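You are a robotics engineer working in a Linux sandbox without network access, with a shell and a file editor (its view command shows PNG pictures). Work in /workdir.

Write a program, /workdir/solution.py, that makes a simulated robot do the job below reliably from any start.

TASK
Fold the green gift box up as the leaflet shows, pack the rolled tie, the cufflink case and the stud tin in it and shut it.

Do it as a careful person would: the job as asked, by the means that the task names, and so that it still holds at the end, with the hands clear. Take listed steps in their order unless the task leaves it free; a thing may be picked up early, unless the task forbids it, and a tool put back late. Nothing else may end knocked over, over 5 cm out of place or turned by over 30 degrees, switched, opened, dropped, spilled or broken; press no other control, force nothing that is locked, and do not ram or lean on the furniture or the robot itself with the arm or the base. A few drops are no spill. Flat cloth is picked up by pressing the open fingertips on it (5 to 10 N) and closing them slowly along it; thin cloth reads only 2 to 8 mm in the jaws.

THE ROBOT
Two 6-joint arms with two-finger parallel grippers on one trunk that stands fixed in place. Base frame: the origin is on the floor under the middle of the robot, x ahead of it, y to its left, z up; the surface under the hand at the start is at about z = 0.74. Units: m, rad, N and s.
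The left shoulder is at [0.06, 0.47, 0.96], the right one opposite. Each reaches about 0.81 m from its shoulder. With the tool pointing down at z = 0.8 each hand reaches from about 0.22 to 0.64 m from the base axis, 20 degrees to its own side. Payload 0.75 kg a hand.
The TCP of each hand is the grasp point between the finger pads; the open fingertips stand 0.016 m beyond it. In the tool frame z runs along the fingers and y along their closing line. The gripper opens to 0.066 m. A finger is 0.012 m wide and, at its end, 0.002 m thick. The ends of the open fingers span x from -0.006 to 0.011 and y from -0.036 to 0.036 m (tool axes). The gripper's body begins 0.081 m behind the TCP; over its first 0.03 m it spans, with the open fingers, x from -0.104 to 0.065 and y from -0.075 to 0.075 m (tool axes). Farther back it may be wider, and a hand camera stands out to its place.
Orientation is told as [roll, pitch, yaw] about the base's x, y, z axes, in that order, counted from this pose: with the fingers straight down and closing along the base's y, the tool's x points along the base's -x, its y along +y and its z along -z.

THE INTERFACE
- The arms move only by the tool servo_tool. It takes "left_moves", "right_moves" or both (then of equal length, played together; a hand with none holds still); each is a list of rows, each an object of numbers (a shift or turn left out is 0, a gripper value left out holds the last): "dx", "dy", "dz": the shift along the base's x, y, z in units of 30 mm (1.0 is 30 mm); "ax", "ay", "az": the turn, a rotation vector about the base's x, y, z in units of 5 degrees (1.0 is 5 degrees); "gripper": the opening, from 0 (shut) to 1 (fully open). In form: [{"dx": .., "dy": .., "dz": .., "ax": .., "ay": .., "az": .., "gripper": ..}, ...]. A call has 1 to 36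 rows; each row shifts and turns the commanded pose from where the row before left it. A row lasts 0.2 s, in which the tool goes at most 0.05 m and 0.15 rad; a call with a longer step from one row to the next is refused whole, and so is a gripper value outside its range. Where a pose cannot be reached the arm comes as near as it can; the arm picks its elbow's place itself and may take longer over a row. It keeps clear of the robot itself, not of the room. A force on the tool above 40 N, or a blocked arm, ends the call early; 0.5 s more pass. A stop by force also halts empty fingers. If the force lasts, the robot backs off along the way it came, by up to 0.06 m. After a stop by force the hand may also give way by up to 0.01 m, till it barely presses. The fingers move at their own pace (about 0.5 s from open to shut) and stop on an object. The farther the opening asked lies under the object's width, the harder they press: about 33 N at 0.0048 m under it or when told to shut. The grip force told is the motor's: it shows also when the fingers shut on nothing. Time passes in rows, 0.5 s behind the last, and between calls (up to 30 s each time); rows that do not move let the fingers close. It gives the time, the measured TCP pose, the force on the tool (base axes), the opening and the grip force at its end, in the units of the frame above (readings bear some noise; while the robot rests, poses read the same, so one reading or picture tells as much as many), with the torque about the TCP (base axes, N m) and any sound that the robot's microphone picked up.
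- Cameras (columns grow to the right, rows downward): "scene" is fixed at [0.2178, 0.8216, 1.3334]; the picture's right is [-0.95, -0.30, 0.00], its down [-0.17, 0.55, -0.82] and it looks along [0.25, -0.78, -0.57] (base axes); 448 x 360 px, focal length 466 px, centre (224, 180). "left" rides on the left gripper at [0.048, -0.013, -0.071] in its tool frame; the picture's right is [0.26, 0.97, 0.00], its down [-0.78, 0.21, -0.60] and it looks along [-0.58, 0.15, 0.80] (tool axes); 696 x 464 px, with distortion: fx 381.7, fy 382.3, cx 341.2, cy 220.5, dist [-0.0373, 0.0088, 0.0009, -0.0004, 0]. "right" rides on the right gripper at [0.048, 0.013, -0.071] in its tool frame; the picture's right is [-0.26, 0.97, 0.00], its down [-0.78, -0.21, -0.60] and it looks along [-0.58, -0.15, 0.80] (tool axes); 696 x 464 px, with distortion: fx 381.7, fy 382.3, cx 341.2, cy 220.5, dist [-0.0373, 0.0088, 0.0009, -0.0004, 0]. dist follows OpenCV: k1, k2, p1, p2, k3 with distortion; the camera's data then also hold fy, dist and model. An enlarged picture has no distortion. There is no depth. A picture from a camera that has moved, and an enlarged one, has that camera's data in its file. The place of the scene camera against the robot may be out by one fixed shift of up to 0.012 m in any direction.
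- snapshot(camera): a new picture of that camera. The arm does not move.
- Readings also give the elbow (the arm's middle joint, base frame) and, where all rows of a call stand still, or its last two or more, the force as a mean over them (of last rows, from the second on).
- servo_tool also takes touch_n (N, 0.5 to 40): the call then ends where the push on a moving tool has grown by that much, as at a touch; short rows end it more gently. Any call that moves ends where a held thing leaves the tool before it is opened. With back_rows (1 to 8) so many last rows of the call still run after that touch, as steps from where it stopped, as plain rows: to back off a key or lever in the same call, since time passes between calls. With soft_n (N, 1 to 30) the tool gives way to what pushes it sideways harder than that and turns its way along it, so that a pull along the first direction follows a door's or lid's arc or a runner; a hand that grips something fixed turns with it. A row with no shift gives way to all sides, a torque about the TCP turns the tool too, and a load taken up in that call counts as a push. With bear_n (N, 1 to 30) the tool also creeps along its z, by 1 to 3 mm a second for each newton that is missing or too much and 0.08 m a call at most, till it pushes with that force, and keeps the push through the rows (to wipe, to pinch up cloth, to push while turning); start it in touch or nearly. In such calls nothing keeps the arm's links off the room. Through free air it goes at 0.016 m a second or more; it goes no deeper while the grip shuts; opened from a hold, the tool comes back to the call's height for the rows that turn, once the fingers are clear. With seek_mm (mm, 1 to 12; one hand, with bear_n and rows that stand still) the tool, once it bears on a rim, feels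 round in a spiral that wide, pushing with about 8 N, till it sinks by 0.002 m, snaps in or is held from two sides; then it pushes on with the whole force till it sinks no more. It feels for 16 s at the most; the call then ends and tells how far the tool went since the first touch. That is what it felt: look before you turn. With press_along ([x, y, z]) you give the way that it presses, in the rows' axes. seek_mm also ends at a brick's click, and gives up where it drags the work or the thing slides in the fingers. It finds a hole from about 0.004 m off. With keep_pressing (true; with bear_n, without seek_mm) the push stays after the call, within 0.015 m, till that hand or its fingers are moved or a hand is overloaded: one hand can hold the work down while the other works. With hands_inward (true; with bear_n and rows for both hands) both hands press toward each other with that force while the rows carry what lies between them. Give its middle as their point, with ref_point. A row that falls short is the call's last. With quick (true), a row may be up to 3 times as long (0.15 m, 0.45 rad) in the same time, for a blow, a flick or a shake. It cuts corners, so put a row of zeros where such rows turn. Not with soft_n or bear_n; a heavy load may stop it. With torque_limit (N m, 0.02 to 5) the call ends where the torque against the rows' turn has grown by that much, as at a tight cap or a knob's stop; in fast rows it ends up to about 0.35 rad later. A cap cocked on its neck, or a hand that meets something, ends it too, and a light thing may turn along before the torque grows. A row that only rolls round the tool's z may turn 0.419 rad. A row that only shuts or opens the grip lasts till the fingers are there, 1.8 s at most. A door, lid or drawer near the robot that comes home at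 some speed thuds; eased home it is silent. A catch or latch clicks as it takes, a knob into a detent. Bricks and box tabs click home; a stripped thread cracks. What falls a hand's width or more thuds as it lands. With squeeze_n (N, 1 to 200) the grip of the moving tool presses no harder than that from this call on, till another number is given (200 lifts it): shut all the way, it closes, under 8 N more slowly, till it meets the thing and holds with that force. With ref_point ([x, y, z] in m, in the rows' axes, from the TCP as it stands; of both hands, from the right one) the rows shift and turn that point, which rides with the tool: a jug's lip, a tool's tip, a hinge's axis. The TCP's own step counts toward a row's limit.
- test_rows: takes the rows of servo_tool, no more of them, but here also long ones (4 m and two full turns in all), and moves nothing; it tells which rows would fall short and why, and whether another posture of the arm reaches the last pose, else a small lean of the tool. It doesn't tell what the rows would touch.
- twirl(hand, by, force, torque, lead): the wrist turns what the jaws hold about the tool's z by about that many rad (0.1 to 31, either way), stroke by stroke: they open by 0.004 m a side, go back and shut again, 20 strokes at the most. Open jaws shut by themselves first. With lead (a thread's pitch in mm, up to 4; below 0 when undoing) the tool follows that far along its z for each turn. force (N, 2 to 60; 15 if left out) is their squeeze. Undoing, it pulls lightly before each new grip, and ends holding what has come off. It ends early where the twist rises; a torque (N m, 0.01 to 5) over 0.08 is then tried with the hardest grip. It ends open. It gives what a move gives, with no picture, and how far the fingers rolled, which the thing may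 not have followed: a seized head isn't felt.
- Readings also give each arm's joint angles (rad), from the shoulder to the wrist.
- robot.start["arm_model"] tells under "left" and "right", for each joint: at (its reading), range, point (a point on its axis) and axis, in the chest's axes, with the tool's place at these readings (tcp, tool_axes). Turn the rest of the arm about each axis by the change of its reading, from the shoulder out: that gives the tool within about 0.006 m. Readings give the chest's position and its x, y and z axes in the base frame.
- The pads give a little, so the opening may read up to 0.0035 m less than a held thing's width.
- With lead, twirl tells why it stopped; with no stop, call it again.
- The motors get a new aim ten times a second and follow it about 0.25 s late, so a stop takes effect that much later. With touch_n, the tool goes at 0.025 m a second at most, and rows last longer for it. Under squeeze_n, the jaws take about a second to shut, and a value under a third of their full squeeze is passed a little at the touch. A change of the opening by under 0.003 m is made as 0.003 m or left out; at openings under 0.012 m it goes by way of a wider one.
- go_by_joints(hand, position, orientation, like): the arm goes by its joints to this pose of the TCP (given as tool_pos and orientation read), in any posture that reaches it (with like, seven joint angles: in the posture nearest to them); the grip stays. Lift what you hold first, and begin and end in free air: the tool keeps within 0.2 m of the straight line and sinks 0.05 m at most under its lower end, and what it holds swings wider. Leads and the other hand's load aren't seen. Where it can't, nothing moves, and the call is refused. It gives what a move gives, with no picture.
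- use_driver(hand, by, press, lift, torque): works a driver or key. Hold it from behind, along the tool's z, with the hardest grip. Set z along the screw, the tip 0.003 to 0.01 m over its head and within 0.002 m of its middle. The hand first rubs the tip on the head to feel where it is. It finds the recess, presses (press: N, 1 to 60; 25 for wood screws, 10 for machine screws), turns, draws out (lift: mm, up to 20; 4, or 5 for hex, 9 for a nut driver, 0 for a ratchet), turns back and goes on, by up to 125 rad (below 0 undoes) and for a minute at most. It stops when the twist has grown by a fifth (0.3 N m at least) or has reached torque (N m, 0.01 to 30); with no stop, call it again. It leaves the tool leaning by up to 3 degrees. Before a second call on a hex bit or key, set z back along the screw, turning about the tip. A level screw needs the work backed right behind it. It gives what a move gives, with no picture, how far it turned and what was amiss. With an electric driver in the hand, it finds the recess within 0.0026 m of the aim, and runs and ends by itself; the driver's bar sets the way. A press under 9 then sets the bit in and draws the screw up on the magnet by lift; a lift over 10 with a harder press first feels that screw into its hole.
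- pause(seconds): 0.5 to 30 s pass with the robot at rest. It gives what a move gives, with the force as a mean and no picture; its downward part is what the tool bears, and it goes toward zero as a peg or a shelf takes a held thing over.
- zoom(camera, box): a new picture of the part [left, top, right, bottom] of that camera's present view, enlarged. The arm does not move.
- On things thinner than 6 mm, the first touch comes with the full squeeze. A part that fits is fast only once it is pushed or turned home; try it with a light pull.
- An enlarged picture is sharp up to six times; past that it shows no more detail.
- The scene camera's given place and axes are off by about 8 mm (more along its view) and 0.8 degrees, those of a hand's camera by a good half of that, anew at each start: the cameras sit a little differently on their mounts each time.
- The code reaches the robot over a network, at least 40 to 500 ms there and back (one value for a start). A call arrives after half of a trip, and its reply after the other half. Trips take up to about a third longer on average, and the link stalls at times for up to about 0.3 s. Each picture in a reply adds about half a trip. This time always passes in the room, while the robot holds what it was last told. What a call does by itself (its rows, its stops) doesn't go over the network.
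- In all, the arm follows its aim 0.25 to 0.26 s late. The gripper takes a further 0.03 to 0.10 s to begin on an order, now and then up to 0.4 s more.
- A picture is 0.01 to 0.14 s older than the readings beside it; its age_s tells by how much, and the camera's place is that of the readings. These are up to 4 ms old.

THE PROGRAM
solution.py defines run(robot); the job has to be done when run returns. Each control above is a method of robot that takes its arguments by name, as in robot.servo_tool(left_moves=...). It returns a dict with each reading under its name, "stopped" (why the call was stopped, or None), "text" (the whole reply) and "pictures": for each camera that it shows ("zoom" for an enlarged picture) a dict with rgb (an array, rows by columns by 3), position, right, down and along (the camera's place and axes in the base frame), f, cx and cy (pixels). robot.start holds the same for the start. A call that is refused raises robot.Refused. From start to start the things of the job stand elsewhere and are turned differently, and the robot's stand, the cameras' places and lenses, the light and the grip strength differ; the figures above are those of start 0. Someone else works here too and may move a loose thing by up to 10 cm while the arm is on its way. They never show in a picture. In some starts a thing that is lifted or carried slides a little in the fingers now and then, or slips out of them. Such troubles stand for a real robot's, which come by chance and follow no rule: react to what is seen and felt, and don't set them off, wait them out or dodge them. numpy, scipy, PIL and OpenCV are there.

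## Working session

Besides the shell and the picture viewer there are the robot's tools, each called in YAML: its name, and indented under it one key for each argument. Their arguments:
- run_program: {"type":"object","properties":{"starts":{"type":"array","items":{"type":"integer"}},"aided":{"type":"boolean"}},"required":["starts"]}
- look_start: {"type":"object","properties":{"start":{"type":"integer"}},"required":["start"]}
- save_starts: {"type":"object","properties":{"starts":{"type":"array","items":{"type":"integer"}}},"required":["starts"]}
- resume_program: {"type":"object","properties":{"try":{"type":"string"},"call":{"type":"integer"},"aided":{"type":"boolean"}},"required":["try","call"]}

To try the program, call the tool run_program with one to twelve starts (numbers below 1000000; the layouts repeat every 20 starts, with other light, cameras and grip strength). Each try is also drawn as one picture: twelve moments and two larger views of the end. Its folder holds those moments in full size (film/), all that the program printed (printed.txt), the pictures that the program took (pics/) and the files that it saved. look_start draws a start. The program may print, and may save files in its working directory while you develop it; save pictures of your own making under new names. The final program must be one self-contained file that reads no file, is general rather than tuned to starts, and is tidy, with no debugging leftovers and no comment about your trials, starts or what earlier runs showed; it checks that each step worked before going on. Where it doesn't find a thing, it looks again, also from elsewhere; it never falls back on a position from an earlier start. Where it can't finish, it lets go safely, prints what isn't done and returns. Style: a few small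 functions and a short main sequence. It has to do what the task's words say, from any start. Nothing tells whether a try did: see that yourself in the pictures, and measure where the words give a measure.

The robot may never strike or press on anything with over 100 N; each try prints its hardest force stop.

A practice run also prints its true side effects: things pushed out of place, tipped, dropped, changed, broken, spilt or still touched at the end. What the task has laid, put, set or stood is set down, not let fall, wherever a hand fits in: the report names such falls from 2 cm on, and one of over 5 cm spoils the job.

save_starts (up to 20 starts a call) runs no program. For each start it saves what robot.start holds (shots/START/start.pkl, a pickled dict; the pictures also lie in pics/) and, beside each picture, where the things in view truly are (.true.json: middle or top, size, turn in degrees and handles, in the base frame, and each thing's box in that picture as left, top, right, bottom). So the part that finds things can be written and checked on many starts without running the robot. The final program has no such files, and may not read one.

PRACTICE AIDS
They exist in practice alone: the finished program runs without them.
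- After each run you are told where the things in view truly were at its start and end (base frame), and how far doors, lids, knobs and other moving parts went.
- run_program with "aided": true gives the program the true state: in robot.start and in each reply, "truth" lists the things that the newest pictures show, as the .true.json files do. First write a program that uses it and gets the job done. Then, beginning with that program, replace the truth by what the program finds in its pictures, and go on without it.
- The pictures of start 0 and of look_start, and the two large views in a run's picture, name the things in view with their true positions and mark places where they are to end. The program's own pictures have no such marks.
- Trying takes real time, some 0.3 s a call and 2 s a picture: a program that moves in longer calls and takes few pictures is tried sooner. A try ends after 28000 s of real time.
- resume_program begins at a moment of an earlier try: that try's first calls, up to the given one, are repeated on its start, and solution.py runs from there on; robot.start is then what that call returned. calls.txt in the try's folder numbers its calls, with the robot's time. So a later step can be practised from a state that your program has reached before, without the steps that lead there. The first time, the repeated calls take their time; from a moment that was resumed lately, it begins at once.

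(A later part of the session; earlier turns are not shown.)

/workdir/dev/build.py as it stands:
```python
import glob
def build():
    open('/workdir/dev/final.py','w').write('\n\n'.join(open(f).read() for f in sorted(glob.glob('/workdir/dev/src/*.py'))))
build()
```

```bash
cd /workdir; python3 dev/build.py; cp dev/final.py solution.py; cp -r dev/src dev/src_091; cp dev/final.py dev/final_091.py; wc solution.py; diff dev/final_085.py solution.py
```

```text
 1396  8845 67290 solution.py
1165a1166,1189
> def roll_over(job, stations):
>     for station in stations:
>         waypoint, push = on_inner_wall(*station)
>         job.work(job.right, waypoint, pace=4, push=push)
> 
> 
> def catch_ears(job):
>     """Raises the front by its inner wall and presses the ears down with that, twice, so that they slip under the wall top."""
>     (R, p, opening), _ = on_inner_wall(job.box['front'], job.box['top'], job.box['inner'])
>     job.approach(job.right, (R, p - Y * 16, opening))
>     pin(job, job.left, 0, 60, lean=35)
>     roll_over(job, RAISING + CATCHING + RAISING[-1:] + CATCHING)
> 
> 
> def scoop_front(job):
>     """Raises a front that is curled already: the trailing finger pushes the front wall, the leading one comes over the inner wall."""
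>     def behind(front, opening=OPEN, away=2):
>         return tips(hand(Y, -Y, 20), FRONT_CREASE + 50 * frontward(front) - UP * 12 - Y * away, opening, -1)
> 
>     job.approach(job.right, behind(job.box['front'], away=12))
>     pin(job, job.left, 0, 60, lean=35)
>     job.work(job.right, *map(behind, np.linspace(job.box['front'], 90, 4)), behind(90, 46), pace=4, push=Y * 4, finger=-1)
> 
> 
1177,1178c1201,1202
<     else:
<         raise Trouble('the inner wall does not go home')
---
>     if not 6.5 < job.right.width < 11.5:
>         raise Trouble('the inner wall is not home over the ears')
1183c1207,1212
<     job.clasp(job.right, 30, squeeze_n=10)
---
>     job.clasp(job.right, OPEN, squeeze_n=10)
> 
> 
> def press_top(job, u):
>     """Presses the wall top level with the slanted fingers, which drives the tabs down."""
>     pin(job, job.right, u, -70.5, z=51, lean=40, closing=-Y)
1188,1189c1217,1218
<     arm, box, clicks = job.right, job.box, job.clicks
<     job.expect({**LOCKED, 'side-': 88, 'side+': 88}, {'front': 45, 'top': 55, 'inner': 20})
---
>     arm, box = job.right, job.box
>     job.expect({**LOCKED, 'side-': 88, 'side+': 88}, {'front': 45, 'top': 55, 'inner': 20}, {'front': 50, 'top': 52, 'inner': 60})
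1191,1196c1220,1222
<         (R, p, opening), _ = on_inner_wall(box['front'], box['top'], box['inner'])
<         job.approach(arm, (R, p - Y * 16, opening))
<         pin(job, job.left, 0, 60, lean=35)
<         for station in RAISING + CATCHING + RAISING[-1:] + CATCHING + TUCKING:
<             waypoint, push = on_inner_wall(*station)
<             job.work(arm, waypoint, pace=4, push=push)
---
>         job.clicks = 0
>         (scoop_front if box['top'] + box['inner'] > 85 else catch_ears)(job)
>         roll_over(job, TUCKING)
1203,1204c1229,1230
<         if u == 0 or job.clicks < clicks + 2:
<             pin(job, arm, u, -70.5, z=51, lean=40, closing=-Y)
---
>         if u == 0 or job.clicks < 2:
>             press_top(job, u)
1206c1232
<     if box['front'] > 80 and job.clicks > clicks:
---
>     if box['front'] > 80 and job.clicks:
1316c1342,1346
<     """Goes through the things twice, since packing one may shift another."""
---
>     """Levels the wall top, which creeps up as the box is slid; goes through the things twice, since one may shift another."""
>     bring(job, LAST_PLACE, slack=1.5)
>     with suppress(Trouble):
>         press_top(job, 0)
>     job.look()
```

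run_program:
  starts: [112,113,114,115,116,117,118,119,120,121,122,123]

```text
start 112: the program ran to its end; ended at 2258 s after 1074 calls; force stops 2, the hardest at 40 N; side effects: none; picture: runs/091_start112/film.png
truly, at the start (base frame, m): green gift box middle [0.432, 0.249, 0.741], turned -34.0 degrees; rolled tie middle [0.534, -0.144, 0.757], turned 32.0 degrees; green gift box inside top [0.433, 0.25, 0.743], turned -34.0 degrees; cufflink case middle [0.521, 0.031, 0.753], turned -154.0 degrees; stud tin middle [0.383, -0.005, 0.751], turned 47.0 degrees; green gift box front wall middle [0.373, 0.161, 0.741], turned to -0.0 degrees (shut 90.0, open 0.0); green gift box left front ear middle [0.276, 0.225, 0.741], turned to -0.0 degrees (shut 90.0, open 0.0); green gift box wall top middle [0.358, 0.139, 0.741], turned to -0.0 degrees (shut 90.0, open 0.0); green gift box left side middle [0.336, 0.314, 0.741], turned to 0.0 degrees (shut 90.0, open 0.0); green gift box inner wall middle [0.343, 0.116, 0.741], turned to 0.0 degrees (shut 90.0, open 0.0); green gift box right front ear middle [0.468, 0.095, 0.741], turned to -0.0 degrees (shut 90.0, open 0.0); green gift box right side middle [0.528, 0.184, 0.741], turned to 0.0 degrees (shut 90.0, open 0.0); green gift box back wall middle [0.492, 0.336, 0.741], turned to -0.0 degrees (shut 90.0, open 0.0); green gift box left back ear middle [0.396, 0.401, 0.741], turned to 0.0 degrees (shut 90.0, open 0.0); green gift box right back ear middle [0.587, 0.271, 0.741], turned to 0.0 degrees (shut 90.0, open 0.0); green gift box lid middle [0.548, 0.42, 0.741], turned to 0.0 degrees (shut 90.0, open 0.0)
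truly, at the end (base frame, m): green gift box middle [0.339, -0.028, 0.741], turned 0.0 degrees; green gift box inside top [0.339, -0.026, 0.743], turned 0.0 degrees; green gift box wall top middle [0.339, -0.107, 0.789], turned to 94.4 degrees (shut 90.0, open 0.0); green gift box front wall middle [0.339, -0.11, 0.766], turned to 89.4 degrees (shut 90.0, open 0.0); green gift box inner wall middle [0.339, -0.103, 0.765], turned to 84.7 degrees (shut 90.0, open 0.0); green gift box lid middle [0.339, -0.021, 0.786], turned to 94.9 degrees (shut 90.0, open 0.0); green gift box lid flap middle [0.339, -0.098, 0.763], turned to 84.7 degrees (shut 90.0, open 0.0); green gift box left lid wing middle [0.252, -0.024, 0.768], turned to 90.9 degrees (shut 90.0, open 0.0); green gift box left side middle [0.248, -0.028, 0.766], turned to 90.7 degrees (shut 90.0, open 0.0); green gift box right lid wing middle [0.424, -0.023, 0.768], turned to 94.6 degrees (shut 90.0, open 0.0); green gift box left back ear middle [0.274, 0.05, 0.765], turned to 89.6 degrees (shut 90.0, open 0.0); green gift box right side middle [0.43, -0.028, 0.766], turned to 91.1 degrees (shut 90.0, open 0.0); green gift box back wall middle [0.338, 0.055, 0.766], turned to 87.5 degrees (shut 90.0, open 0.0)
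truly, parts that move: green gift box front wall turns from 90 (shut) to 0 (open) degrees: -0 at the start, -1 to 90.6 on the way, 89.4 at the end; green gift box left front ear turns from 90 (shut) to 0 (open) degrees: -0 at the start, -46.2 to 155.3 on the way, 89.6 at the end; green gift box wall top turns from 90 (shut) to 0 (open) degrees: -0 at the start, -0.2 to 97.4 on the way, 94.4 at the end; green gift box left side turns from 90 (shut) to 0 (open) degrees: 0 at the start, 0 to 152.5 on the way, 90.7 at the end; green gift box inner wall turns from 90 (shut) to 0 (open) degrees: 0 at the start, 0 to 104 on the way, 84.7 at the end; green gift box right front ear turns from 90 (shut) to 0 (open) degrees: -0 at the start, -38.7 to 149.1 on the way, 89.6 at the end; green gift box right side turns from 90 (shut) to 0 (open) degrees: 0 at the start, 0 to 150.3 on the way, 91.1 at the end; green gift box back wall turns from 90 (shut) to 0 (open) degrees: -0 at the start, -1.9 to 90.7 on the way, 87.5 at the end
loosen the side+ crease: stopped in row 11 (right hand): the force on the tool passed its limit at 40 N (the readings are from after the stop); the commanded pose is now the measured one
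loosen the side+ crease: stopped in row 2 (right hand): the force on the tool passed its limit at 40 N (the readings are from after the stop); the commanded pose is now the measured one

start 113: the program ran to its end; ended at 2067 s after 1011 calls; force stops 0; side effects: none; picture: runs/091_start113/film.png
truly, at the start (base frame, m): green gift box middle [0.366, 0.203, 0.741], turned -5.0 degrees; rolled tie middle [0.296, -0.081, 0.757], turned 169.0 degrees; green gift box inside top [0.367, 0.205, 0.743], turned -5.0 degrees; cufflink case middle [0.533, -0.142, 0.753], turned -122.0 degrees; stud tin middle [0.428, -0.067, 0.751], turned -105.0 degrees; green gift box right back ear middle [0.491, 0.298, 0.741], turned to 0.0 degrees (shut 90.0, open 0.0); green gift box right lid wing middle [0.491, 0.402, 0.741], turned to 0.0 degrees (shut 90.0, open 0.0); green gift box back wall middle [0.376, 0.309, 0.741], turned to -0.0 degrees (shut 90.0, open 0.0); green gift box lid middle [0.385, 0.409, 0.741], turned to 0.0 degrees (shut 90.0, open 0.0); green gift box right side middle [0.482, 0.193, 0.741], turned to 0.0 degrees (shut 90.0, open 0.0); green gift box inner wall middle [0.352, 0.044, 0.741], turned to 0.0 degrees (shut 90.0, open 0.0); green gift box wall top middle [0.354, 0.071, 0.741], turned to -0.0 degrees (shut 90.0, open 0.0); green gift box lid flap middle [0.394, 0.504, 0.741], turned to 0.0 degrees (shut 90.0, open 0.0); green gift box front wall middle [0.357, 0.098, 0.741], turned to -0.0 degrees (shut 90.0, open 0.0); green gift box left lid wing middle [0.281, 0.421, 0.741], turned to 0.0 degrees (shut 90.0, open 0.0); green gift box left back ear middle [0.261, 0.319, 0.741], turned to 0.0 degrees (shut 90.0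, open 0.0)
truly, at the end (base frame, m): green gift box middle [0.342, -0.032, 0.742], turned -1.0 degrees; green gift box inside top [0.342, -0.031, 0.743], turned -1.0 degrees; green gift box wall top middle [0.34, -0.111, 0.789], turned to 94.9 degrees (shut 90.0, open 0.0); green gift box front wall middle [0.34, -0.114, 0.766], turned to 89.4 degrees (shut 90.0, open 0.0); green gift box inner wall middle [0.34, -0.107, 0.765], turned to 84.2 degrees (shut 90.0, open 0.0); green gift box lid middle [0.342, -0.025, 0.786], turned to 94.9 degrees (shut 90.0, open 0.0); green gift box lid flap middle [0.34, -0.102, 0.763], turned to 84.8 degrees (shut 90.0, open 0.0); green gift box left lid wing middle [0.255, -0.025, 0.768], turned to 90.9 degrees (shut 90.0, open 0.0); green gift box left side middle [0.251, -0.03, 0.766], turned to 91.1 degrees (shut 90.0, open 0.0); green gift box right lid wing middle [0.428, -0.029, 0.768], turned to 94.1 degrees (shut 90.0, open 0.0); green gift box right side middle [0.433, -0.034, 0.766], turned to 89.9 degrees (shut 90.0, open 0.0); green gift box back wall middle [0.344, 0.05, 0.766], turned to 87.5 degrees (shut 90.0, open 0.0)
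truly, parts that move: green gift box right back ear turns from 90 (shut) to 0 (open) degrees: 0 at the start, -32.4 to 172 on the way, 89.4 at the end; green gift box right lid wing turns from 90 (shut) to 0 (open) degrees: 0 at the start, 0 to 172 on the way, 94.1 at the end; green gift box back wall turns from 90 (shut) to 0 (open) degrees: -0 at the start, -2.7 to 90.7 on the way, 87.5 at the end; green gift box lid turns from 90 (shut) to 0 (open) degrees: 0 at the start, -2 to 94.9 on the way, 94.9 at the end; green gift box right side turns from 90 (shut) to 0 (open) degrees: 0 at the start, 0 to 148.5 on the way, 89.9 at the end; green gift box inner wall turns from 90 (shut) to 0 (open) degrees: 0 at the start, -0.5 to 102.9 on the way, 84.2 at the end; green gift box wall top turns from 90 (shut) to 0 (open) degrees: -0 at the start, -0.3 to 97.1 on the way, 94.9 at the end; green gift box lid flap turns from 90 (shut) to 0 (open) degrees: 0 at the start, 0 to 119.2 on the way, 84.8 at the end
set the stud tin aside: stopped in row 11 (right hand): the held thing left the tool; the commanded pose is now the measured one
pack the rolled tie: the jaws missed the rolled tie

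start 114: the program ran to its end; ended at 2323 s after 1006 calls; force stops 1, the hardest at 40 N; side effects: none; picture: runs/091_start114/film.png
truly, at the start (base frame, m): green gift box middle [0.406, 0.202, 0.741], turned 12.0 degrees; rolled tie middle [0.4, -0.277, 0.757], turned 110.0 degrees; green gift box inside top [0.405, 0.203, 0.743], turned 12.0 degrees; cufflink case middle [0.321, -0.089, 0.753], turned -158.0 degrees; stud tin middle [0.525, -0.028, 0.751], turned 73.0 degrees; green gift box left side middle [0.292, 0.178, 0.741], turned to 0.0 degrees (shut 90.0, open 0.0); green gift box back wall middle [0.384, 0.305, 0.741], turned to -0.0 degrees (shut 90.0, open 0.0); green gift box left back ear middle [0.271, 0.281, 0.741], turned to 0.0 degrees (shut 90.0, open 0.0); green gift box left front ear middle [0.314, 0.073, 0.741], turned to -0.0 degrees (shut 90.0, open 0.0); green gift box front wall middle [0.427, 0.098, 0.741], turned to -0.0 degrees (shut 90.0, open 0.0); green gift box inner wall middle [0.438, 0.045, 0.741], turned to 0.0 degrees (shut 90.0, open 0.0); green gift box right side middle [0.519, 0.225, 0.741], turned to 0.0 degrees (shut 90.0, open 0.0); green gift box wall top middle [0.433, 0.071, 0.741], turned to -0.0 degrees (shut 90.0, open 0.0); green gift box right back ear middle [0.497, 0.328, 0.741], turned to 0.0 degrees (shut 90.0, open 0.0); green gift box lid middle [0.364, 0.404, 0.741], turned to 0.0 degrees (shut 90.0, open 0.0); green gift box left lid wing middle [0.26, 0.385, 0.741], turned to 0.0 degrees (shut 90.0, open 0.0)
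truly, at the end (base frame, m): green gift box middle [0.343, -0.033, 0.742], turned 0.0 degrees; green gift box inside top [0.343, -0.031, 0.743], turned 0.0 degrees; green gift box wall top middle [0.342, -0.111, 0.789], turned to 94.9 degrees (shut 90.0, open 0.0); green gift box front wall middle [0.342, -0.115, 0.766], turned to 89.4 degrees (shut 90.0, open 0.0); green gift box lid middle [0.343, -0.026, 0.786], turned to 94.9 degrees (shut 90.0, open 0.0); green gift box inner wall middle [0.342, -0.108, 0.765], turned to 84.3 degrees (shut 90.0, open 0.0); green gift box lid flap middle [0.342, -0.103, 0.763], turned to 84.7 degrees (shut 90.0, open 0.0); green gift box left lid wing middle [0.257, -0.028, 0.768], turned to 92.4 degrees (shut 90.0, open 0.0); green gift box left side middle [0.252, -0.032, 0.766], turned to 91.2 degrees (shut 90.0, open 0.0); green gift box right lid wing middle [0.428, -0.029, 0.768], turned to 95.1 degrees (shut 90.0, open 0.0); green gift box right side middle [0.434, -0.034, 0.766], turned to 90.4 degrees (shut 90.0, open 0.0); green gift box back wall middle [0.344, 0.05, 0.766], turned to 87.6 degrees (shut 90.0, open 0.0); box leaflet middle [0.679, 0.191, 0.873], turned -88.0 degrees
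truly, parts that move: green gift box left side turns from 90 (shut) to 0 (open) degrees: 0 at the start, 0 to 154.7 on the way, 91.2 at the end; green gift box back wall turns from 90 (shut) to 0 (open) degrees: -0 at the start, -1.7 to 90.7 on the way, 87.6 at the end; green gift box left back ear turns from 90 (shut) to 0 (open) degrees: 0 at the start, -54 to 172 on the way, 89.8 at the end; green gift box left front ear turns from 90 (shut) to 0 (open) degrees: -0 at the start, -54.1 to 154.2 on the way, 89.6 at the end; green gift box front wall turns from 90 (shut) to 0 (open) degrees: -0 at the start, -1.1 to 91.9 on the way, 89.4 at the end; green gift box inner wall turns from 90 (shut) to 0 (open) degrees: 0 at the start, -0.4 to 107.9 on the way, 84.3 at the end; green gift box right side turns from 90 (shut) to 0 (open) degrees: 0 at the start, 0 to 148.8 on the way, 90.4 at the end; green gift box wall top turns from 90 (shut) to 0 (open) degrees: -0 at the start, -0.4 to 95.4 on the way, 94.9 at the end
loosen the side+ crease: stopped in row 14 (right hand): the force on the tool passed its limit at 40 N (the readings are from after the stop); the commanded pose is now the measured one

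start 115: the program ran to its end; ended at 2147 s after 1009 calls; force stops 0; side effects: none; picture: runs/091_start115/film.png
truly, at the start (base frame, m): green gift box middle [0.362, 0.115, 0.741], turned -4.0 degrees; rolled tie middle [0.285, -0.236, 0.757], turned -16.0 degrees; green gift box inside top [0.362, 0.117, 0.743], turned -4.0 degrees; cufflink case middle [0.443, -0.204, 0.753], turned 88.0 degrees; stud tin middle [0.591, -0.056, 0.751], turned 103.0 degrees; green gift box front wall middle [0.354, 0.01, 0.741], turned to -0.0 degrees (shut 90.0, open 0.0); green gift box left side middle [0.246, 0.124, 0.741], turned to 0.0 degrees (shut 90.0, open 0.0); green gift box back wall middle [0.369, 0.221, 0.741], turned to -0.0 degrees (shut 90.0, open 0.0); green gift box wall top middle [0.352, -0.018, 0.741], turned to -0.0 degrees (shut 90.0, open 0.0); green gift box right side middle [0.477, 0.107, 0.741], turned to 0.0 degrees (shut 90.0, open 0.0); green gift box left front ear middle [0.239, 0.016, 0.741], turned to -0.0 degrees (shut 90.0, open 0.0); green gift box inner wall middle [0.35, -0.044, 0.741], turned to 0.0 degrees (shut 90.0, open 0.0); green gift box left back ear middle [0.254, 0.228, 0.741], turned to 0.0 degrees (shut 90.0, open 0.0); green gift box right front ear middle [0.469, 0.0, 0.741], turned to -0.0 degrees (shut 90.0, open 0.0); green gift box right back ear middle [0.484, 0.212, 0.741], turned to 0.0 degrees (shut 90.0, open 0.0); green gift box lid middle [0.376, 0.321, 0.741], turned to 0.0 degrees (shut 90.0, open 0.0)
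truly, at the end (base frame, m): green gift box middle [0.34, -0.036, 0.741], turned -1.0 degrees; green gift box inside top [0.34, -0.035, 0.743], turned -1.0 degrees; green gift box wall top middle [0.339, -0.115, 0.789], turned to 94.8 degrees (shut 90.0, open 0.0); green gift box front wall middle [0.339, -0.118, 0.766], turned to 89.4 degrees (shut 90.0, open 0.0); green gift box inner wall middle [0.339, -0.111, 0.765], turned to 84.4 degrees (shut 90.0, open 0.0); green gift box lid flap middle [0.339, -0.107, 0.765], turned to 85.3 degrees (shut 90.0, open 0.0); green gift box lid middle [0.34, -0.029, 0.787], turned to 94.3 degrees (shut 90.0, open 0.0); green gift box left lid wing middle [0.253, -0.03, 0.768], turned to 90.8 degrees (shut 90.0, open 0.0); green gift box left side middle [0.249, -0.035, 0.766], turned to 91.3 degrees (shut 90.0, open 0.0); green gift box right lid wing middle [0.426, -0.033, 0.768], turned to 94.6 degrees (shut 90.0, open 0.0); green gift box right side middle [0.432, -0.038, 0.766], turned to 89.8 degrees (shut 90.0, open 0.0); green gift box back wall middle [0.341, 0.046, 0.766], turned to 87.5 degrees (shut 90.0, open 0.0); box leaflet middle [0.697, 0.213, 0.873], turned -91.0 degrees
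truly, parts that move: green gift box front wall turns from 90 (shut) to 0 (open) degrees: -0 at the start, -2 to 91.5 on the way, 89.4 at the end; green gift box left side turns from 90 (shut) to 0 (open) degrees: 0 at the start, 0 to 153.2 on the way, 91.3 at the end; green gift box back wall turns from 90 (shut) to 0 (open) degrees: -0 at the start, -3 to 90.7 on the way, 87.5 at the end; green gift box wall top turns from 90 (shut) to 0 (open) degrees: -0 at the start, -0.6 to 97.2 on the way, 94.8 at the end; green gift box right side turns from 90 (shut) to 0 (open) degrees: 0 at the start, 0 to 147.7 on the way, 89.8 at the end; green gift box left front ear turns from 90 (shut) to 0 (open) degrees: -0 at the start, -48.7 to 155.2 on the way, 89.6 at the end; green gift box inner wall turns from 90 (shut) to 0 (open) degrees: 0 at the start, -0.6 to 104 on the way, 84.4 at the end; green gift box left back ear turns from 90 (shut) to 0 (open) degrees: 0 at the start, -48.7 to 172 on the way, 90.3 at the end

start 116: the program ran to its end; ended at 2271 s after 991 calls; force stops 0; side effects: none; picture: runs/091_start116/film.png
truly, at the start (base frame, m): green gift box middle [0.436, 0.073, 0.741], turned 25.0 degrees; rolled tie middle [0.393, -0.344, 0.757], turned -24.0 degrees; green gift box inside top [0.435, 0.074, 0.743], turned 25.0 degrees; cufflink case middle [0.594, -0.264, 0.753], turned 153.0 degrees; stud tin middle [0.505, -0.241, 0.751], turned -154.0 degrees; green gift box left back ear middle [0.287, 0.118, 0.741], turned to 0.0 degrees (shut 90.0, open 0.0); green gift box left side middle [0.332, 0.023, 0.741], turned to 0.0 degrees (shut 90.0, open 0.0); green gift box back wall middle [0.391, 0.168, 0.741],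 turned to -0.0 degrees (shut 90.0, open 0.0); green gift box left lid wing middle [0.251, 0.216, 0.741], turned to 0.0 degrees (shut 90.0, open 0.0); green gift box lid middle [0.348, 0.259, 0.741], turned to -0.0 degrees (shut 90.0, open 0.0); green gift box left front ear middle [0.378, -0.074, 0.741], turned to -0.0 degrees (shut 90.0, open 0.0); green gift box front wall middle [0.481, -0.023, 0.741], turned to -0.0 degrees (shut 90.0, open 0.0); green gift box right back ear middle [0.495, 0.217, 0.741], turned to 0.0 degrees (shut 90.0, open 0.0); green gift box right side middle [0.541, 0.122, 0.741], turned to 0.0 degrees (shut 90.0, open 0.0); green gift box wall top middle [0.493, -0.048, 0.741], turned to -0.0 degrees (shut 90.0, open 0.0); green gift box inner wall middle [0.505, -0.072, 0.741], turned to -0.0 degrees (shut 90.0, open 0.0)
truly, at the end (base frame, m): green gift box middle [0.35, -0.029, 0.741], turned 0.0 degrees; green gift box inside top [0.35, -0.027, 0.743], turned 0.0 degrees; green gift box wall top middle [0.35, -0.107, 0.789], turned to 94.9 degrees (shut 90.0, open 0.0); green gift box front wall middle [0.35, -0.111, 0.766], turned to 89.4 degrees (shut 90.0, open 0.0); green gift box inner wall middle [0.35, -0.104, 0.765], turned to 84.3 degrees (shut 90.0, open 0.0); green gift box lid middle [0.35, -0.022, 0.786], turned to 94.9 degrees (shut 90.0, open 0.0); green gift box lid flap middle [0.35, -0.099, 0.763], turned to 84.7 degrees (shut 90.0, open 0.0); green gift box left lid wing middle [0.264, -0.024, 0.768], turned to 91.5 degrees (shut 90.0, open 0.0); green gift box left side middle [0.259, -0.029, 0.766], turned to 91.2 degrees (shut 90.0, open 0.0); green gift box right lid wing middle [0.435, -0.024, 0.768],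 turned to 95.5 degrees (shut 90.0, open 0.0); green gift box right side middle [0.442, -0.029, 0.766], turned to 90.1 degrees (shut 90.0, open 0.0); green gift box back wall middle [0.35, 0.054, 0.766], turned to 87.6 degrees (shut 90.0, open 0.0)
truly, parts that move: green gift box left back ear turns from 90 (shut) to 0 (open) degrees: 0 at the start, -48.2 to 172 on the way, 89.9 at the end; green gift box left side turns from 90 (shut) to 0 (open) degrees: 0 at the start, 0 to 153.1 on the way, 91.2 at the end; green gift box back wall turns from 90 (shut) to 0 (open) degrees: -0 at the start, -2.3 to 90.7 on the way, 87.6 at the end; green gift box left lid wing turns from 90 (shut) to 0 (open) degrees: 0 at the start, 0 to 172 on the way, 91.5 at the end; green gift box lid turns from 90 (shut) to 0 (open) degrees: -0 at the start, -1.6 to 94.9 on the way, 94.9 at the end; green gift box left front ear turns from 90 (shut) to 0 (open) degrees: -0 at the start, -48.3 to 152.5 on the way, 89.6 at the end; green gift box front wall turns from 90 (shut) to 0 (open) degrees: -0 at the start, -1.3 to 90.4 on the way, 89.4 at the end; green gift box right back ear turns from 90 (shut) to 0 (open) degrees: 0 at the start, -36.9 to 172 on the way, 89.4 at the end

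start 117: the program ran to its end; ended at 2170 s after 1022 calls; force stops 0; side effects: none; picture: runs/091_start117/film.png
truly, at the start (base frame, m): green gift box middle [0.424, 0.057, 0.741], turned -27.0 degrees; rolled tie middle [0.582, -0.137, 0.757], turned 149.0 degrees; green gift box inside top [0.424, 0.058, 0.743], turned -27.0 degrees; cufflink case middle [0.634, -0.302, 0.753], turned -48.0 degrees; stud tin middle [0.429, -0.207, 0.751], turned -61.0 degrees; green gift box left side middle [0.321, 0.11, 0.741], turned to 0.0 degrees (shut 90.0, open 0.0); green gift box front wall middle [0.375, -0.037, 0.741], turned to -0.0 degrees (shut 90.0, open 0.0); green gift box left front ear middle [0.272, 0.015, 0.741], turned to -0.0 degrees (shut 90.0, open 0.0); green gift box wall top middle [0.362, -0.061, 0.741], turned to -0.0 degrees (shut 90.0, open 0.0); green gift box inner wall middle [0.35, -0.085, 0.741], turned to 0.0 degrees (shut 90.0, open 0.0); green gift box left back ear middle [0.37, 0.204, 0.741], turned to 0.0 degrees (shut 90.0, open 0.0); green gift box back wall middle [0.472, 0.151, 0.741], turned to -0.0 degrees (shut 90.0, open 0.0); green gift box right side middle [0.526, 0.003, 0.741], turned to 0.0 degrees (shut 90.0, open 0.0); green gift box right front ear middle [0.477, -0.092, 0.741], turned to -0.0 degrees (shut 90.0, open 0.0); green gift box right back ear middle [0.575, 0.097, 0.741], turned to 0.0 degrees (shut 90.0, open 0.0); green gift box lid middle [0.519, 0.24, 0.741], turned to 0.0 degrees (shut 90.0, open 0.0)
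truly, at the end (base frame, m): green gift box middle [0.341, -0.037, 0.741], turned -2.0 degrees; green gift box inside top [0.341, -0.035, 0.743], turned -2.0 degrees; green gift box wall top middle [0.339, -0.115, 0.789], turned to 94.9 degrees (shut 90.0, open 0.0); green gift box front wall middle [0.339, -0.119, 0.766], turned to 89.4 degrees (shut 90.0, open 0.0); green gift box inner wall middle [0.339, -0.111, 0.765], turned to 84.3 degrees (shut 90.0, open 0.0); green gift box lid middle [0.341, -0.03, 0.786], turned to 94.9 degrees (shut 90.0, open 0.0); green gift box lid flap middle [0.339, -0.107, 0.763], turned to 84.7 degrees (shut 90.0, open 0.0); green gift box left lid wing middle [0.255, -0.029, 0.768], turned to 91.4 degrees (shut 90.0, open 0.0); green gift box left side middle [0.25, -0.034, 0.766], turned to 90.3 degrees (shut 90.0, open 0.0); green gift box right lid wing middle [0.427, -0.034, 0.768], turned to 94.2 degrees (shut 90.0, open 0.0); green gift box left back ear middle [0.279, 0.044, 0.765], turned to 89.4 degrees (shut 90.0, open 0.0); green gift box right side middle [0.432, -0.039, 0.766], turned to 90.1 degrees (shut 90.0, open 0.0); green gift box back wall middle [0.343, 0.046, 0.766], turned to 87.5 degrees (shut 90.0, open 0.0)
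truly, parts that move: green gift box left side turns from 90 (shut) to 0 (open) degrees: 0 at the start, 0 to 149.9 on the way, 90.3 at the end; green gift box front wall turns from 90 (shut) to 0 (open) degrees: -0 at the start, -1 to 91 on the way, 89.4 at the end; green gift box left front ear turns from 90 (shut) to 0 (open) degrees: -0 at the start, -37.1 to 151.4 on the way, 89.6 at the end; green gift box wall top turns from 90 (shut) to 0 (open) degrees: -0 at the start, -0.4 to 97.8 on the way, 94.9 at the end; green gift box inner wall turns from 90 (shut) to 0 (open) degrees: 0 at the start, -0.2 to 106.4 on the way, 84.3 at the end; green gift box left back ear turns from 90 (shut) to 0 (open) degrees: 0 at the start, -37.1 to 172 on the way, 89.4 at the end; green gift box back wall turns from 90 (shut) to 0 (open) degrees: -0 at the start, -2.2 to 90.6 on the way, 87.5 at the end; green gift box right side turns from 90 (shut) to 0 (open) degrees: 0 at the start, 0 to 146.6 on the way, 90.1 at the end
loosen the front crease: stopped in row 11 (left hand): the held thing left the tool; the commanded pose is now the measured one

start 118: the program ran to its end; ended at 2165 s after 1022 calls; force stops 1, the hardest at 40 N; side effects: none; picture: runs/091_start118/film.png
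truly, at the start (base frame, m): green gift box middle [0.387, 0.006, 0.741], turned -13.0 degrees; rolled tie middle [0.572, -0.323, 0.757], turned 171.0 degrees; green gift box inside top [0.387, 0.007, 0.743], turned -13.0 degrees; cufflink case middle [0.317, -0.36, 0.753], turned 135.0 degrees; stud tin middle [0.565, -0.128, 0.751], turned -126.0 degrees; green gift box left side middle [0.274, 0.033, 0.741], turned to 0.0 degrees (shut 90.0, open 0.0); green gift box front wall middle [0.362, -0.097, 0.741], turned to -0.0 degrees (shut 90.0, open 0.0); green gift box wall top middle [0.356, -0.124, 0.741], turned to -0.0 degrees (shut 90.0, open 0.0); green gift box back wall middle [0.411, 0.109, 0.741], turned to -0.0 degrees (shut 90.0, open 0.0); green gift box left front ear middle [0.25, -0.072, 0.741], turned to -0.0 degrees (shut 90.0, open 0.0); green gift box left back ear middle [0.299, 0.135, 0.741], turned to 0.0 degrees (shut 90.0, open 0.0); green gift box right side middle [0.499, -0.021, 0.741], turned to 0.0 degrees (shut 90.0, open 0.0); green gift box inner wall middle [0.35, -0.15, 0.741], turned to 0.0 degrees (shut 90.0, open 0.0); green gift box right front ear middle [0.474, -0.125, 0.741], turned to -0.0 degrees (shut 90.0, open 0.0); green gift box right back ear middle [0.523, 0.081, 0.741], turned to 0.0 degrees (shut 90.0, open 0.0); green gift box lid middle [0.434, 0.207, 0.741], turned to 0.0 degrees (shut 90.0, open 0.0)
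truly, at the end (base frame, m): green gift box middle [0.343, -0.035, 0.741], turned -2.0 degrees; green gift box inside top [0.343, -0.033, 0.743], turned -2.0 degrees; green gift box wall top middle [0.34, -0.113, 0.789], turned to 92.8 degrees (shut 90.0, open 0.0); green gift box front wall middle [0.34, -0.117, 0.766], turned to 89.4 degrees (shut 90.0, open 0.0); green gift box inner wall middle [0.34, -0.109, 0.766], turned to 86.4 degrees (shut 90.0, open 0.0); green gift box lid middle [0.343, -0.028, 0.787], turned to 94.2 degrees (shut 90.0, open 0.0); green gift box lid flap middle [0.341, -0.105, 0.765], turned to 85.5 degrees (shut 90.0, open 0.0); green gift box left lid wing middle [0.256, -0.028, 0.768], turned to 91.3 degrees (shut 90.0, open 0.0); green gift box left side middle [0.251, -0.032, 0.766], turned to 89.6 degrees (shut 90.0, open 0.0); green gift box right lid wing middle [0.429, -0.033, 0.768], turned to 93.8 degrees (shut 90.0, open 0.0); green gift box left back ear middle [0.281, 0.046, 0.766], turned to 89.4 degrees (shut 90.0, open 0.0); green gift box right side middle [0.434, -0.038, 0.766], turned to 89.6 degrees (shut 90.0, open 0.0); green gift box back wall middle [0.346, 0.048, 0.766], turned to 87.7 degrees (shut 90.0, open 0.0)
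truly, parts that move: green gift box left side turns from 90 (shut) to 0 (open) degrees: 0 at the start, 0 to 150.6 on the way, 89.6 at the end; green gift box front wall turns from 90 (shut) to 0 (open) degrees: -0 at the start, -1.5 to 92.7 on the way, 89.4 at the end; green gift box wall top turns from 90 (shut) to 0 (open) degrees: -0 at the start, -0.6 to 97.8 on the way, 92.8 at the end; green gift box back wall turns from 90 (shut) to 0 (open) degrees: -0 at the start, -2.6 to 90.6 on the way, 87.7 at the end; green gift box left front ear turns from 90 (shut) to 0 (open) degrees: -0 at the start, -39.4 to 154.3 on the way, 89.6 at the end; green gift box left back ear turns from 90 (shut) to 0 (open) degrees: 0 at the start, -39.3 to 172 on the way, 89.4 at the end; green gift box right side turns from 90 (shut) to 0 (open) degrees: 0 at the start, 0 to 148.2 on the way, 89.6 at the end; green gift box inner wall turns from 90 (shut) to 0 (open) degrees: 0 at the start, -0.7 to 103.4 on the way, 86.4 at the end
loosen the side+ crease: stopped in row 12 (right hand): the force on the tool passed its limit at 40 N (the readings are from after the stop); the commanded pose is now the measured one

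start 119: the program ran to its end; ended at 2040 s after 937 calls; force stops 0; side effects: none; picture: runs/091_start119/film.png
truly, at the start (base frame, m): green gift box middle [0.458, -0.005, 0.741], turned 13.0 degrees; rolled tie middle [0.535, -0.237, 0.757], turned 126.0 degrees; green gift box inside top [0.458, -0.004, 0.743], turned 13.0 degrees; cufflink case middle [0.411, -0.302, 0.753], turned 158.0 degrees; stud tin middle [0.282, -0.234, 0.751], turned -106.0 degrees; green gift box left back ear middle [0.322, 0.071, 0.741], turned to 0.0 degrees (shut 90.0, open 0.0); green gift box left side middle [0.345, -0.031, 0.741], turned to 0.0 degrees (shut 90.0, open 0.0); green gift box back wall middle [0.434, 0.098, 0.741], turned to -0.0 degrees (shut 90.0, open 0.0); green gift box left lid wing middle [0.309, 0.175, 0.741], turned to 0.0 degrees (shut 90.0, open 0.0); green gift box lid middle [0.412, 0.196, 0.741], turned to 0.0 degrees (shut 90.0, open 0.0); green gift box left front ear middle [0.369, -0.136, 0.741], turned to -0.0 degrees (shut 90.0, open 0.0); green gift box front wall middle [0.482, -0.108, 0.741], turned to -0.0 degrees (shut 90.0, open 0.0); green gift box right back ear middle [0.547, 0.123, 0.741], turned to 0.0 degrees (shut 90.0, open 0.0); green gift box right side middle [0.571, 0.02, 0.741], turned to 0.0 degrees (shut 90.0, open 0.0); green gift box wall top middle [0.488, -0.135, 0.741], turned to -0.0 degrees (shut 90.0, open 0.0); green gift box right lid wing middle [0.514, 0.222, 0.741], turned to 0.0 degrees (shut 90.0, open 0.0)
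truly, at the end (base frame, m): green gift box middle [0.351, -0.036, 0.741], turned 0.0 degrees; green gift box inside top [0.351, -0.035, 0.743], turned 0.0 degrees; green gift box wall top middle [0.351, -0.115, 0.789], turned to 94.9 degrees (shut 90.0, open 0.0); green gift box front wall middle [0.351, -0.118, 0.766], turned to 89.4 degrees (shut 90.0, open 0.0); green gift box inner wall middle [0.351, -0.111, 0.765], turned to 84.3 degrees (shut 90.0, open 0.0); green gift box lid middle [0.351, -0.029, 0.786], turned to 94.9 degrees (shut 90.0, open 0.0); green gift box lid flap middle [0.351, -0.106, 0.763], turned to 84.7 degrees (shut 90.0, open 0.0); green gift box left lid wing middle [0.265, -0.031, 0.768], turned to 91.4 degrees (shut 90.0, open 0.0); green gift box left side middle [0.26, -0.036, 0.766], turned to 89.9 degrees (shut 90.0, open 0.0); green gift box left back ear middle [0.287, 0.042, 0.765], turned to 89.4 degrees (shut 90.0, open 0.0); green gift box right lid wing middle [0.437, -0.032, 0.768], turned to 94.4 degrees (shut 90.0, open 0.0); green gift box right side middle [0.443, -0.037, 0.766], turned to 90.0 degrees (shut 90.0, open 0.0); green gift box back wall middle [0.352, 0.046, 0.766], turned to 87.5 degrees (shut 90.0, open 0.0)
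truly, parts that move: green gift box left back ear turns from 90 (shut) to 0 (open) degrees: 0 at the start, -37.2 to 172 on the way, 89.4 at the end; green gift box left side turns from 90 (shut) to 0 (open) degrees: 0 at the start, 0 to 149.8 on the way, 89.9 at the end; green gift box back wall turns from 90 (shut) to 0 (open) degrees: -0 at the start, -2.2 to 90.7 on the way, 87.5 at the end; green gift box left lid wing turns from 90 (shut) to 0 (open) degrees: 0 at the start, 0 to 172 on the way, 91.4 at the end; green gift box lid turns from 90 (shut) to 0 (open) degrees: 0 at the start, -1.5 to 94.9 on the way, 94.9 at the end; green gift box left front ear turns from 90 (shut) to 0 (open) degrees: -0 at the start, -37.2 to 155.2 on the way, 89.6 at the end; green gift box front wall turns from 90 (shut) to 0 (open) degrees: -0 at the start, -1.8 to 90.3 on the way, 89.4 at the end; green gift box right back ear turns from 90 (shut) to 0 (open) degrees: 0 at the start, -31 to 172 on the way, 89.4 at the end

start 120: the program ran to its end; ended at 2356 s after 1079 calls; force stops 0; side effects: none; picture: runs/091_start120/film.png
truly, at the start (base frame, m): green gift box middle [0.409, 0.108, 0.741], turned 32.0 degrees; rolled tie middle [0.506, -0.207, 0.757], turned 26.0 degrees; green gift box inside top [0.408, 0.109, 0.743], turned 32.0 degrees; cufflink case middle [0.592, -0.12, 0.753], turned 106.0 degrees; stud tin middle [0.28, -0.07, 0.751], turned -163.0 degrees; green gift box left side middle [0.311, 0.046, 0.741], turned to 0.0 degrees (shut 90.0, open 0.0); green gift box left back ear middle [0.255, 0.135, 0.741], turned to 0.0 degrees (shut 90.0, open 0.0); green gift box back wall middle [0.352, 0.197, 0.741], turned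 to -0.0 degrees (shut 90.0, open 0.0); green gift box left front ear middle [0.368, -0.045, 0.741], turned to -0.0 degrees (shut 90.0, open 0.0); green gift box front wall middle [0.465, 0.018, 0.741], turned to -0.0 degrees (shut 90.0, open 0.0); green gift box wall top middle [0.48, -0.005, 0.741], turned to -0.0 degrees (shut 90.0, open 0.0); green gift box right side middle [0.506, 0.17, 0.741], turned to 0.0 degrees (shut 90.0, open 0.0); green gift box left lid wing middle [0.208, 0.228, 0.741], turned to 0.0 degrees (shut 90.0, open 0.0); green gift box lid middle [0.298, 0.282, 0.741], turned to -0.0 degrees (shut 90.0, open 0.0); green gift box right back ear middle [0.45, 0.258, 0.741], turned to 0.0 degrees (shut 90.0, open 0.0); green gift box inner wall middle [0.494, -0.028, 0.741], turned to -0.0 degrees (shut 90.0, open 0.0)
truly, at the end (base frame, m): green gift box middle [0.344, -0.025, 0.741], turned 0.0 degrees; green gift box inside top [0.344, -0.023, 0.743], turned 0.0 degrees; green gift box wall top middle [0.344, -0.103, 0.789], turned to 93.2 degrees (shut 90.0, open 0.0); green gift box front wall middle [0.344, -0.106, 0.766], turned to 89.4 degrees (shut 90.0, open 0.0); green gift box inner wall middle [0.344, -0.099, 0.766], turned to 85.9 degrees (shut 90.0, open 0.0); green gift box lid middle [0.344, -0.018, 0.786], turned to 94.8 degrees (shut 90.0, open 0.0); green gift box lid flap middle [0.344, -0.095, 0.764], turned to 84.9 degrees (shut 90.0, open 0.0); green gift box left lid wing middle [0.257, -0.02, 0.768], turned to 91.3 degrees (shut 90.0, open 0.0); green gift box left side middle [0.253, -0.025, 0.766], turned to 91.2 degrees (shut 90.0, open 0.0); green gift box right lid wing middle [0.429, -0.02, 0.768], turned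 to 95.3 degrees (shut 90.0, open 0.0); green gift box right side middle [0.435, -0.024, 0.766], turned to 89.6 degrees (shut 90.0, open 0.0); green gift box back wall middle [0.344, 0.058, 0.766], turned to 87.6 degrees (shut 90.0, open 0.0)
truly, parts that move: green gift box left side turns from 90 (shut) to 0 (open) degrees: 0 at the start, 0 to 150.8 on the way, 91.2 at the end; green gift box left back ear turns from 90 (shut) to 0 (open) degrees: 0 at the start, -40.4 to 172 on the way, 90.1 at the end; green gift box back wall turns from 90 (shut) to 0 (open) degrees: -0 at the start, -3 to 90.7 on the way, 87.6 at the end; green gift box left front ear turns from 90 (shut) to 0 (open) degrees: -0 at the start, -40.4 to 154.8 on the way, 89.6 at the end; green gift box front wall turns from 90 (shut) to 0 (open) degrees: -0 at the start, -3.5 to 91.1 on the way, 89.4 at the end; green gift box wall top turns from 90 (shut) to 0 (open) degrees: -0 at the start, -0.3 to 94.7 on the way, 93.2 at the end; green gift box right side turns from 90 (shut) to 0 (open) degrees: 0 at the start, 0 to 151 on the way, 89.6 at the end; green gift box left lid wing turns from 90 (shut) to 0 (open) degrees: 0 at the start, 0 to 172 on the way, 91.3 at the end
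loosen the back crease: stopped in row 11 (right hand): the held thing left the tool; the commanded pose is now the measured one
pack the stud tin: the jaws missed the stud tin

start 121: the program ran to its end; ended at 2332 s after 1002 calls; force stops 2, the hardest at 40 N; side effects: none; picture: runs/091_start121/film.png
truly, at the start (base frame, m): green gift box middle [0.323, 0.145, 0.741], turned -2.0 degrees; rolled tie middle [0.449, -0.097, 0.757], turned 111.0 degrees; green gift box inside top [0.323, 0.147, 0.743], turned -2.0 degrees; cufflink case middle [0.366, -0.155, 0.753], turned -95.0 degrees; stud tin middle [0.349, -0.07, 0.751], turned 45.0 degrees; green gift box right back ear middle [0.442, 0.247, 0.741], turned to 0.0 degrees (shut 90.0, open 0.0); green gift box right lid wing middle [0.435, 0.351, 0.741], turned to 0.0 degrees (shut 90.0, open 0.0); green gift box back wall middle [0.326, 0.251, 0.741], turned to -0.0 degrees (shut 90.0, open 0.0); green gift box inner wall middle [0.318, -0.015, 0.741], turned to 0.0 degrees (shut 90.0, open 0.0); green gift box right side middle [0.439, 0.142, 0.741], turned to 0.0 degrees (shut 90.0, open 0.0); green gift box lid middle [0.329, 0.351, 0.741], turned to 0.0 degrees (shut 90.0, open 0.0); green gift box wall top middle [0.319, 0.012, 0.741], turned to -0.0 degrees (shut 90.0, open 0.0); box leaflet middle [0.705, 0.281, 0.873], turned -83.0 degrees; green gift box front wall middle [0.32, 0.039, 0.741], turned to -0.0 degrees (shut 90.0, open 0.0); green gift box right front ear middle [0.435, 0.034, 0.741], turned to -0.0 degrees (shut 90.0, open 0.0); green gift box lid flap middle [0.332, 0.447, 0.741], turned to 0.0 degrees (shut 90.0, open 0.0)
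truly, at the end (base frame, m): green gift box middle [0.349, -0.022, 0.741], turned 0.0 degrees; green gift box inside top [0.349, -0.021, 0.743], turned 0.0 degrees; green gift box wall top middle [0.349, -0.101, 0.789], turned to 94.1 degrees (shut 90.0, open 0.0); green gift box front wall middle [0.349, -0.104, 0.766], turned to 89.4 degrees (shut 90.0, open 0.0); green gift box inner wall middle [0.349, -0.097, 0.765], turned to 85.1 degrees (shut 90.0, open 0.0); green gift box lid flap middle [0.349, -0.093, 0.765], turned to 85.5 degrees (shut 90.0, open 0.0); green gift box lid middle [0.349, -0.015, 0.787], turned to 94.1 degrees (shut 90.0, open 0.0); green gift box left lid wing middle [0.263, -0.018, 0.769], turned to 92.4 degrees (shut 90.0, open 0.0); green gift box left side middle [0.258, -0.022, 0.766], turned to 91.1 degrees (shut 90.0, open 0.0); green gift box right lid wing middle [0.434, -0.018, 0.769], turned to 95.8 degrees (shut 90.0, open 0.0); green gift box right side middle [0.44, -0.022, 0.766], turned to 90.6 degrees (shut 90.0, open 0.0); green gift box back wall middle [0.349, 0.06, 0.766], turned to 87.5 degrees (shut 90.0, open 0.0); box leaflet middle [0.705, 0.281, 0.873], turned -83.0 degrees
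truly, parts that move: green gift box right back ear turns from 90 (shut) to 0 (open) degrees: 0 at the start, -43 to 172 on the way, 95.2 at the end; green gift box right lid wing turns from 90 (shut) to 0 (open) degrees: 0 at the start, 0 to 172 on the way, 95.8 at the end; green gift box back wall turns from 90 (shut) to 0 (open) degrees: -0 at the start, -1.5 to 90.7 on the way, 87.5 at the end; green gift box inner wall turns from 90 (shut) to 0 (open) degrees: 0 at the start, 0 to 108.2 on the way, 85.1 at the end; green gift box right side turns from 90 (shut) to 0 (open) degrees: 0 at the start, 0 to 151.3 on the way, 90.6 at the end; green gift box lid turns from 90 (shut) to 0 (open) degrees: 0 at the start, -1.3 to 94.1 on the way, 94.1 at the end; green gift box wall top turns from 90 (shut) to 0 (open) degrees: -0 at the start, -0.1 to 97.5 on the way, 94.1 at the end; green gift box front wall turns from 90 (shut) to 0 (open) degrees: -0 at the start, -0.6 to 90.2 on the way, 89.4 at the end
loosen the side+ crease: stopped in row 11 (right hand): the force on the tool passed its limit at 40 N (the readings are from after the stop); the commanded pose is now the measured one
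loosen the side+ crease: stopped in row 14 (right hand): the force on the tool passed its limit at 40 N (the readings are from after the stop); the commanded pose is now the measured one

start 122: the program ran to its end; ended at 2337 s after 1017 calls; force stops 0; side effects: none; picture: runs/091_start122/film.png
truly, at the start (base frame, m): green gift box middle [0.441, 0.256, 0.741], turned -19.0 degrees; rolled tie middle [0.414, -0.131, 0.757], turned 100.0 degrees; green gift box inside top [0.442, 0.258, 0.743], turned -19.0 degrees; cufflink case middle [0.419, -0.04, 0.753], turned 25.0 degrees; stud tin middle [0.318, 0.026, 0.751], turned 120.0 degrees; green gift box back wall middle [0.476, 0.356, 0.741], turned to -0.0 degrees (shut 90.0, open 0.0); green gift box left back ear middle [0.367, 0.394, 0.741], turned to 0.0 degrees (shut 90.0, open 0.0); green gift box left side middle [0.332, 0.294, 0.741], turned to 0.0 degrees (shut 90.0, open 0.0); green gift box lid middle [0.509, 0.451, 0.741], turned to 0.0 degrees (shut 90.0, open 0.0); green gift box right back ear middle [0.585, 0.317, 0.741], turned to 0.0 degrees (shut 90.0, open 0.0); green gift box right side middle [0.55, 0.218, 0.741], turned to 0.0 degrees (shut 90.0, open 0.0); green gift box left lid wing middle [0.411, 0.489, 0.741], turned to 0.0 degrees (shut 90.0, open 0.0); green gift box front wall middle [0.406, 0.156, 0.741], turned to -0.0 degrees (shut 90.0, open 0.0); green gift box right lid wing middle [0.61, 0.419, 0.741], turned to 0.0 degrees (shut 90.0, open 0.0); green gift box inner wall middle [0.388, 0.105, 0.741], turned to 0.0 degrees (shut 90.0, open 0.0); green gift box left front ear middle [0.297, 0.193, 0.741], turned to -0.0 degrees (shut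 90.0, open 0.0)
truly, at the end (base frame, m): green gift box middle [0.345, -0.03, 0.741], turned 0.0 degrees; green gift box inside top [0.345, -0.028, 0.743], turned 0.0 degrees; green gift box wall top middle [0.345, -0.108, 0.789], turned to 94.3 degrees (shut 90.0, open 0.0); green gift box front wall middle [0.345, -0.112, 0.766], turned to 89.4 degrees (shut 90.0, open 0.0); green gift box inner wall middle [0.345, -0.104, 0.765], turned to 84.8 degrees (shut 90.0, open 0.0); green gift box lid middle [0.345, -0.023, 0.787], turned to 94.5 degrees (shut 90.0, open 0.0); green gift box lid flap middle [0.345, -0.1, 0.764], turned to 85.2 degrees (shut 90.0, open 0.0); green gift box left lid wing middle [0.259, -0.025, 0.768], turned to 92.9 degrees (shut 90.0, open 0.0); green gift box left side middle [0.254, -0.029, 0.766], turned to 90.7 degrees (shut 90.0, open 0.0); green gift box left back ear middle [0.281, 0.049, 0.765], turned to 89.5 degrees (shut 90.0, open 0.0); green gift box right lid wing middle [0.43, -0.026, 0.768], turned to 95.4 degrees (shut 90.0, open 0.0); green gift box right side middle [0.436, -0.03, 0.766], turned to 90.3 degrees (shut 90.0, open 0.0); green gift box back wall middle [0.345, 0.053, 0.766], turned to 87.5 degrees (shut 90.0, open 0.0)
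truly, parts that move: green gift box back wall turns from 90 (shut) to 0 (open) degrees: -0 at the start, -1.5 to 90.7 on the way, 87.5 at the end; green gift box left back ear turns from 90 (shut) to 0 (open) degrees: 0 at the start, -47 to 172 on the way, 89.5 at the end; green gift box left side turns from 90 (shut) to 0 (open) degrees: 0 at the start, 0 to 152.6 on the way, 90.7 at the end; green gift box lid turns from 90 (shut) to 0 (open) degrees: 0 at the start, -1.1 to 94.5 on the way, 94.5 at the end; green gift box right back ear turns from 90 (shut) to 0 (open) degrees: 0 at the start, -38.1 to 172 on the way, 89.4 at the end; green gift box right side turns from 90 (shut) to 0 (open) degrees: 0 at the start, 0 to 150 on the way, 90.3 at the end; green gift box left lid wing turns from 90 (shut) to 0 (open) degrees: 0 at the start, 0 to 172 on the way, 92.9 at the end; green gift box front wall turns from 90 (shut) to 0 (open) degrees: -0 at the start, -0 to 92.3 on the way, 89.4 at the end

start 123: the program ran to its end; ended at 1988 s after 941 calls; force stops 0; side effects: none; picture: runs/091_start123/film.png
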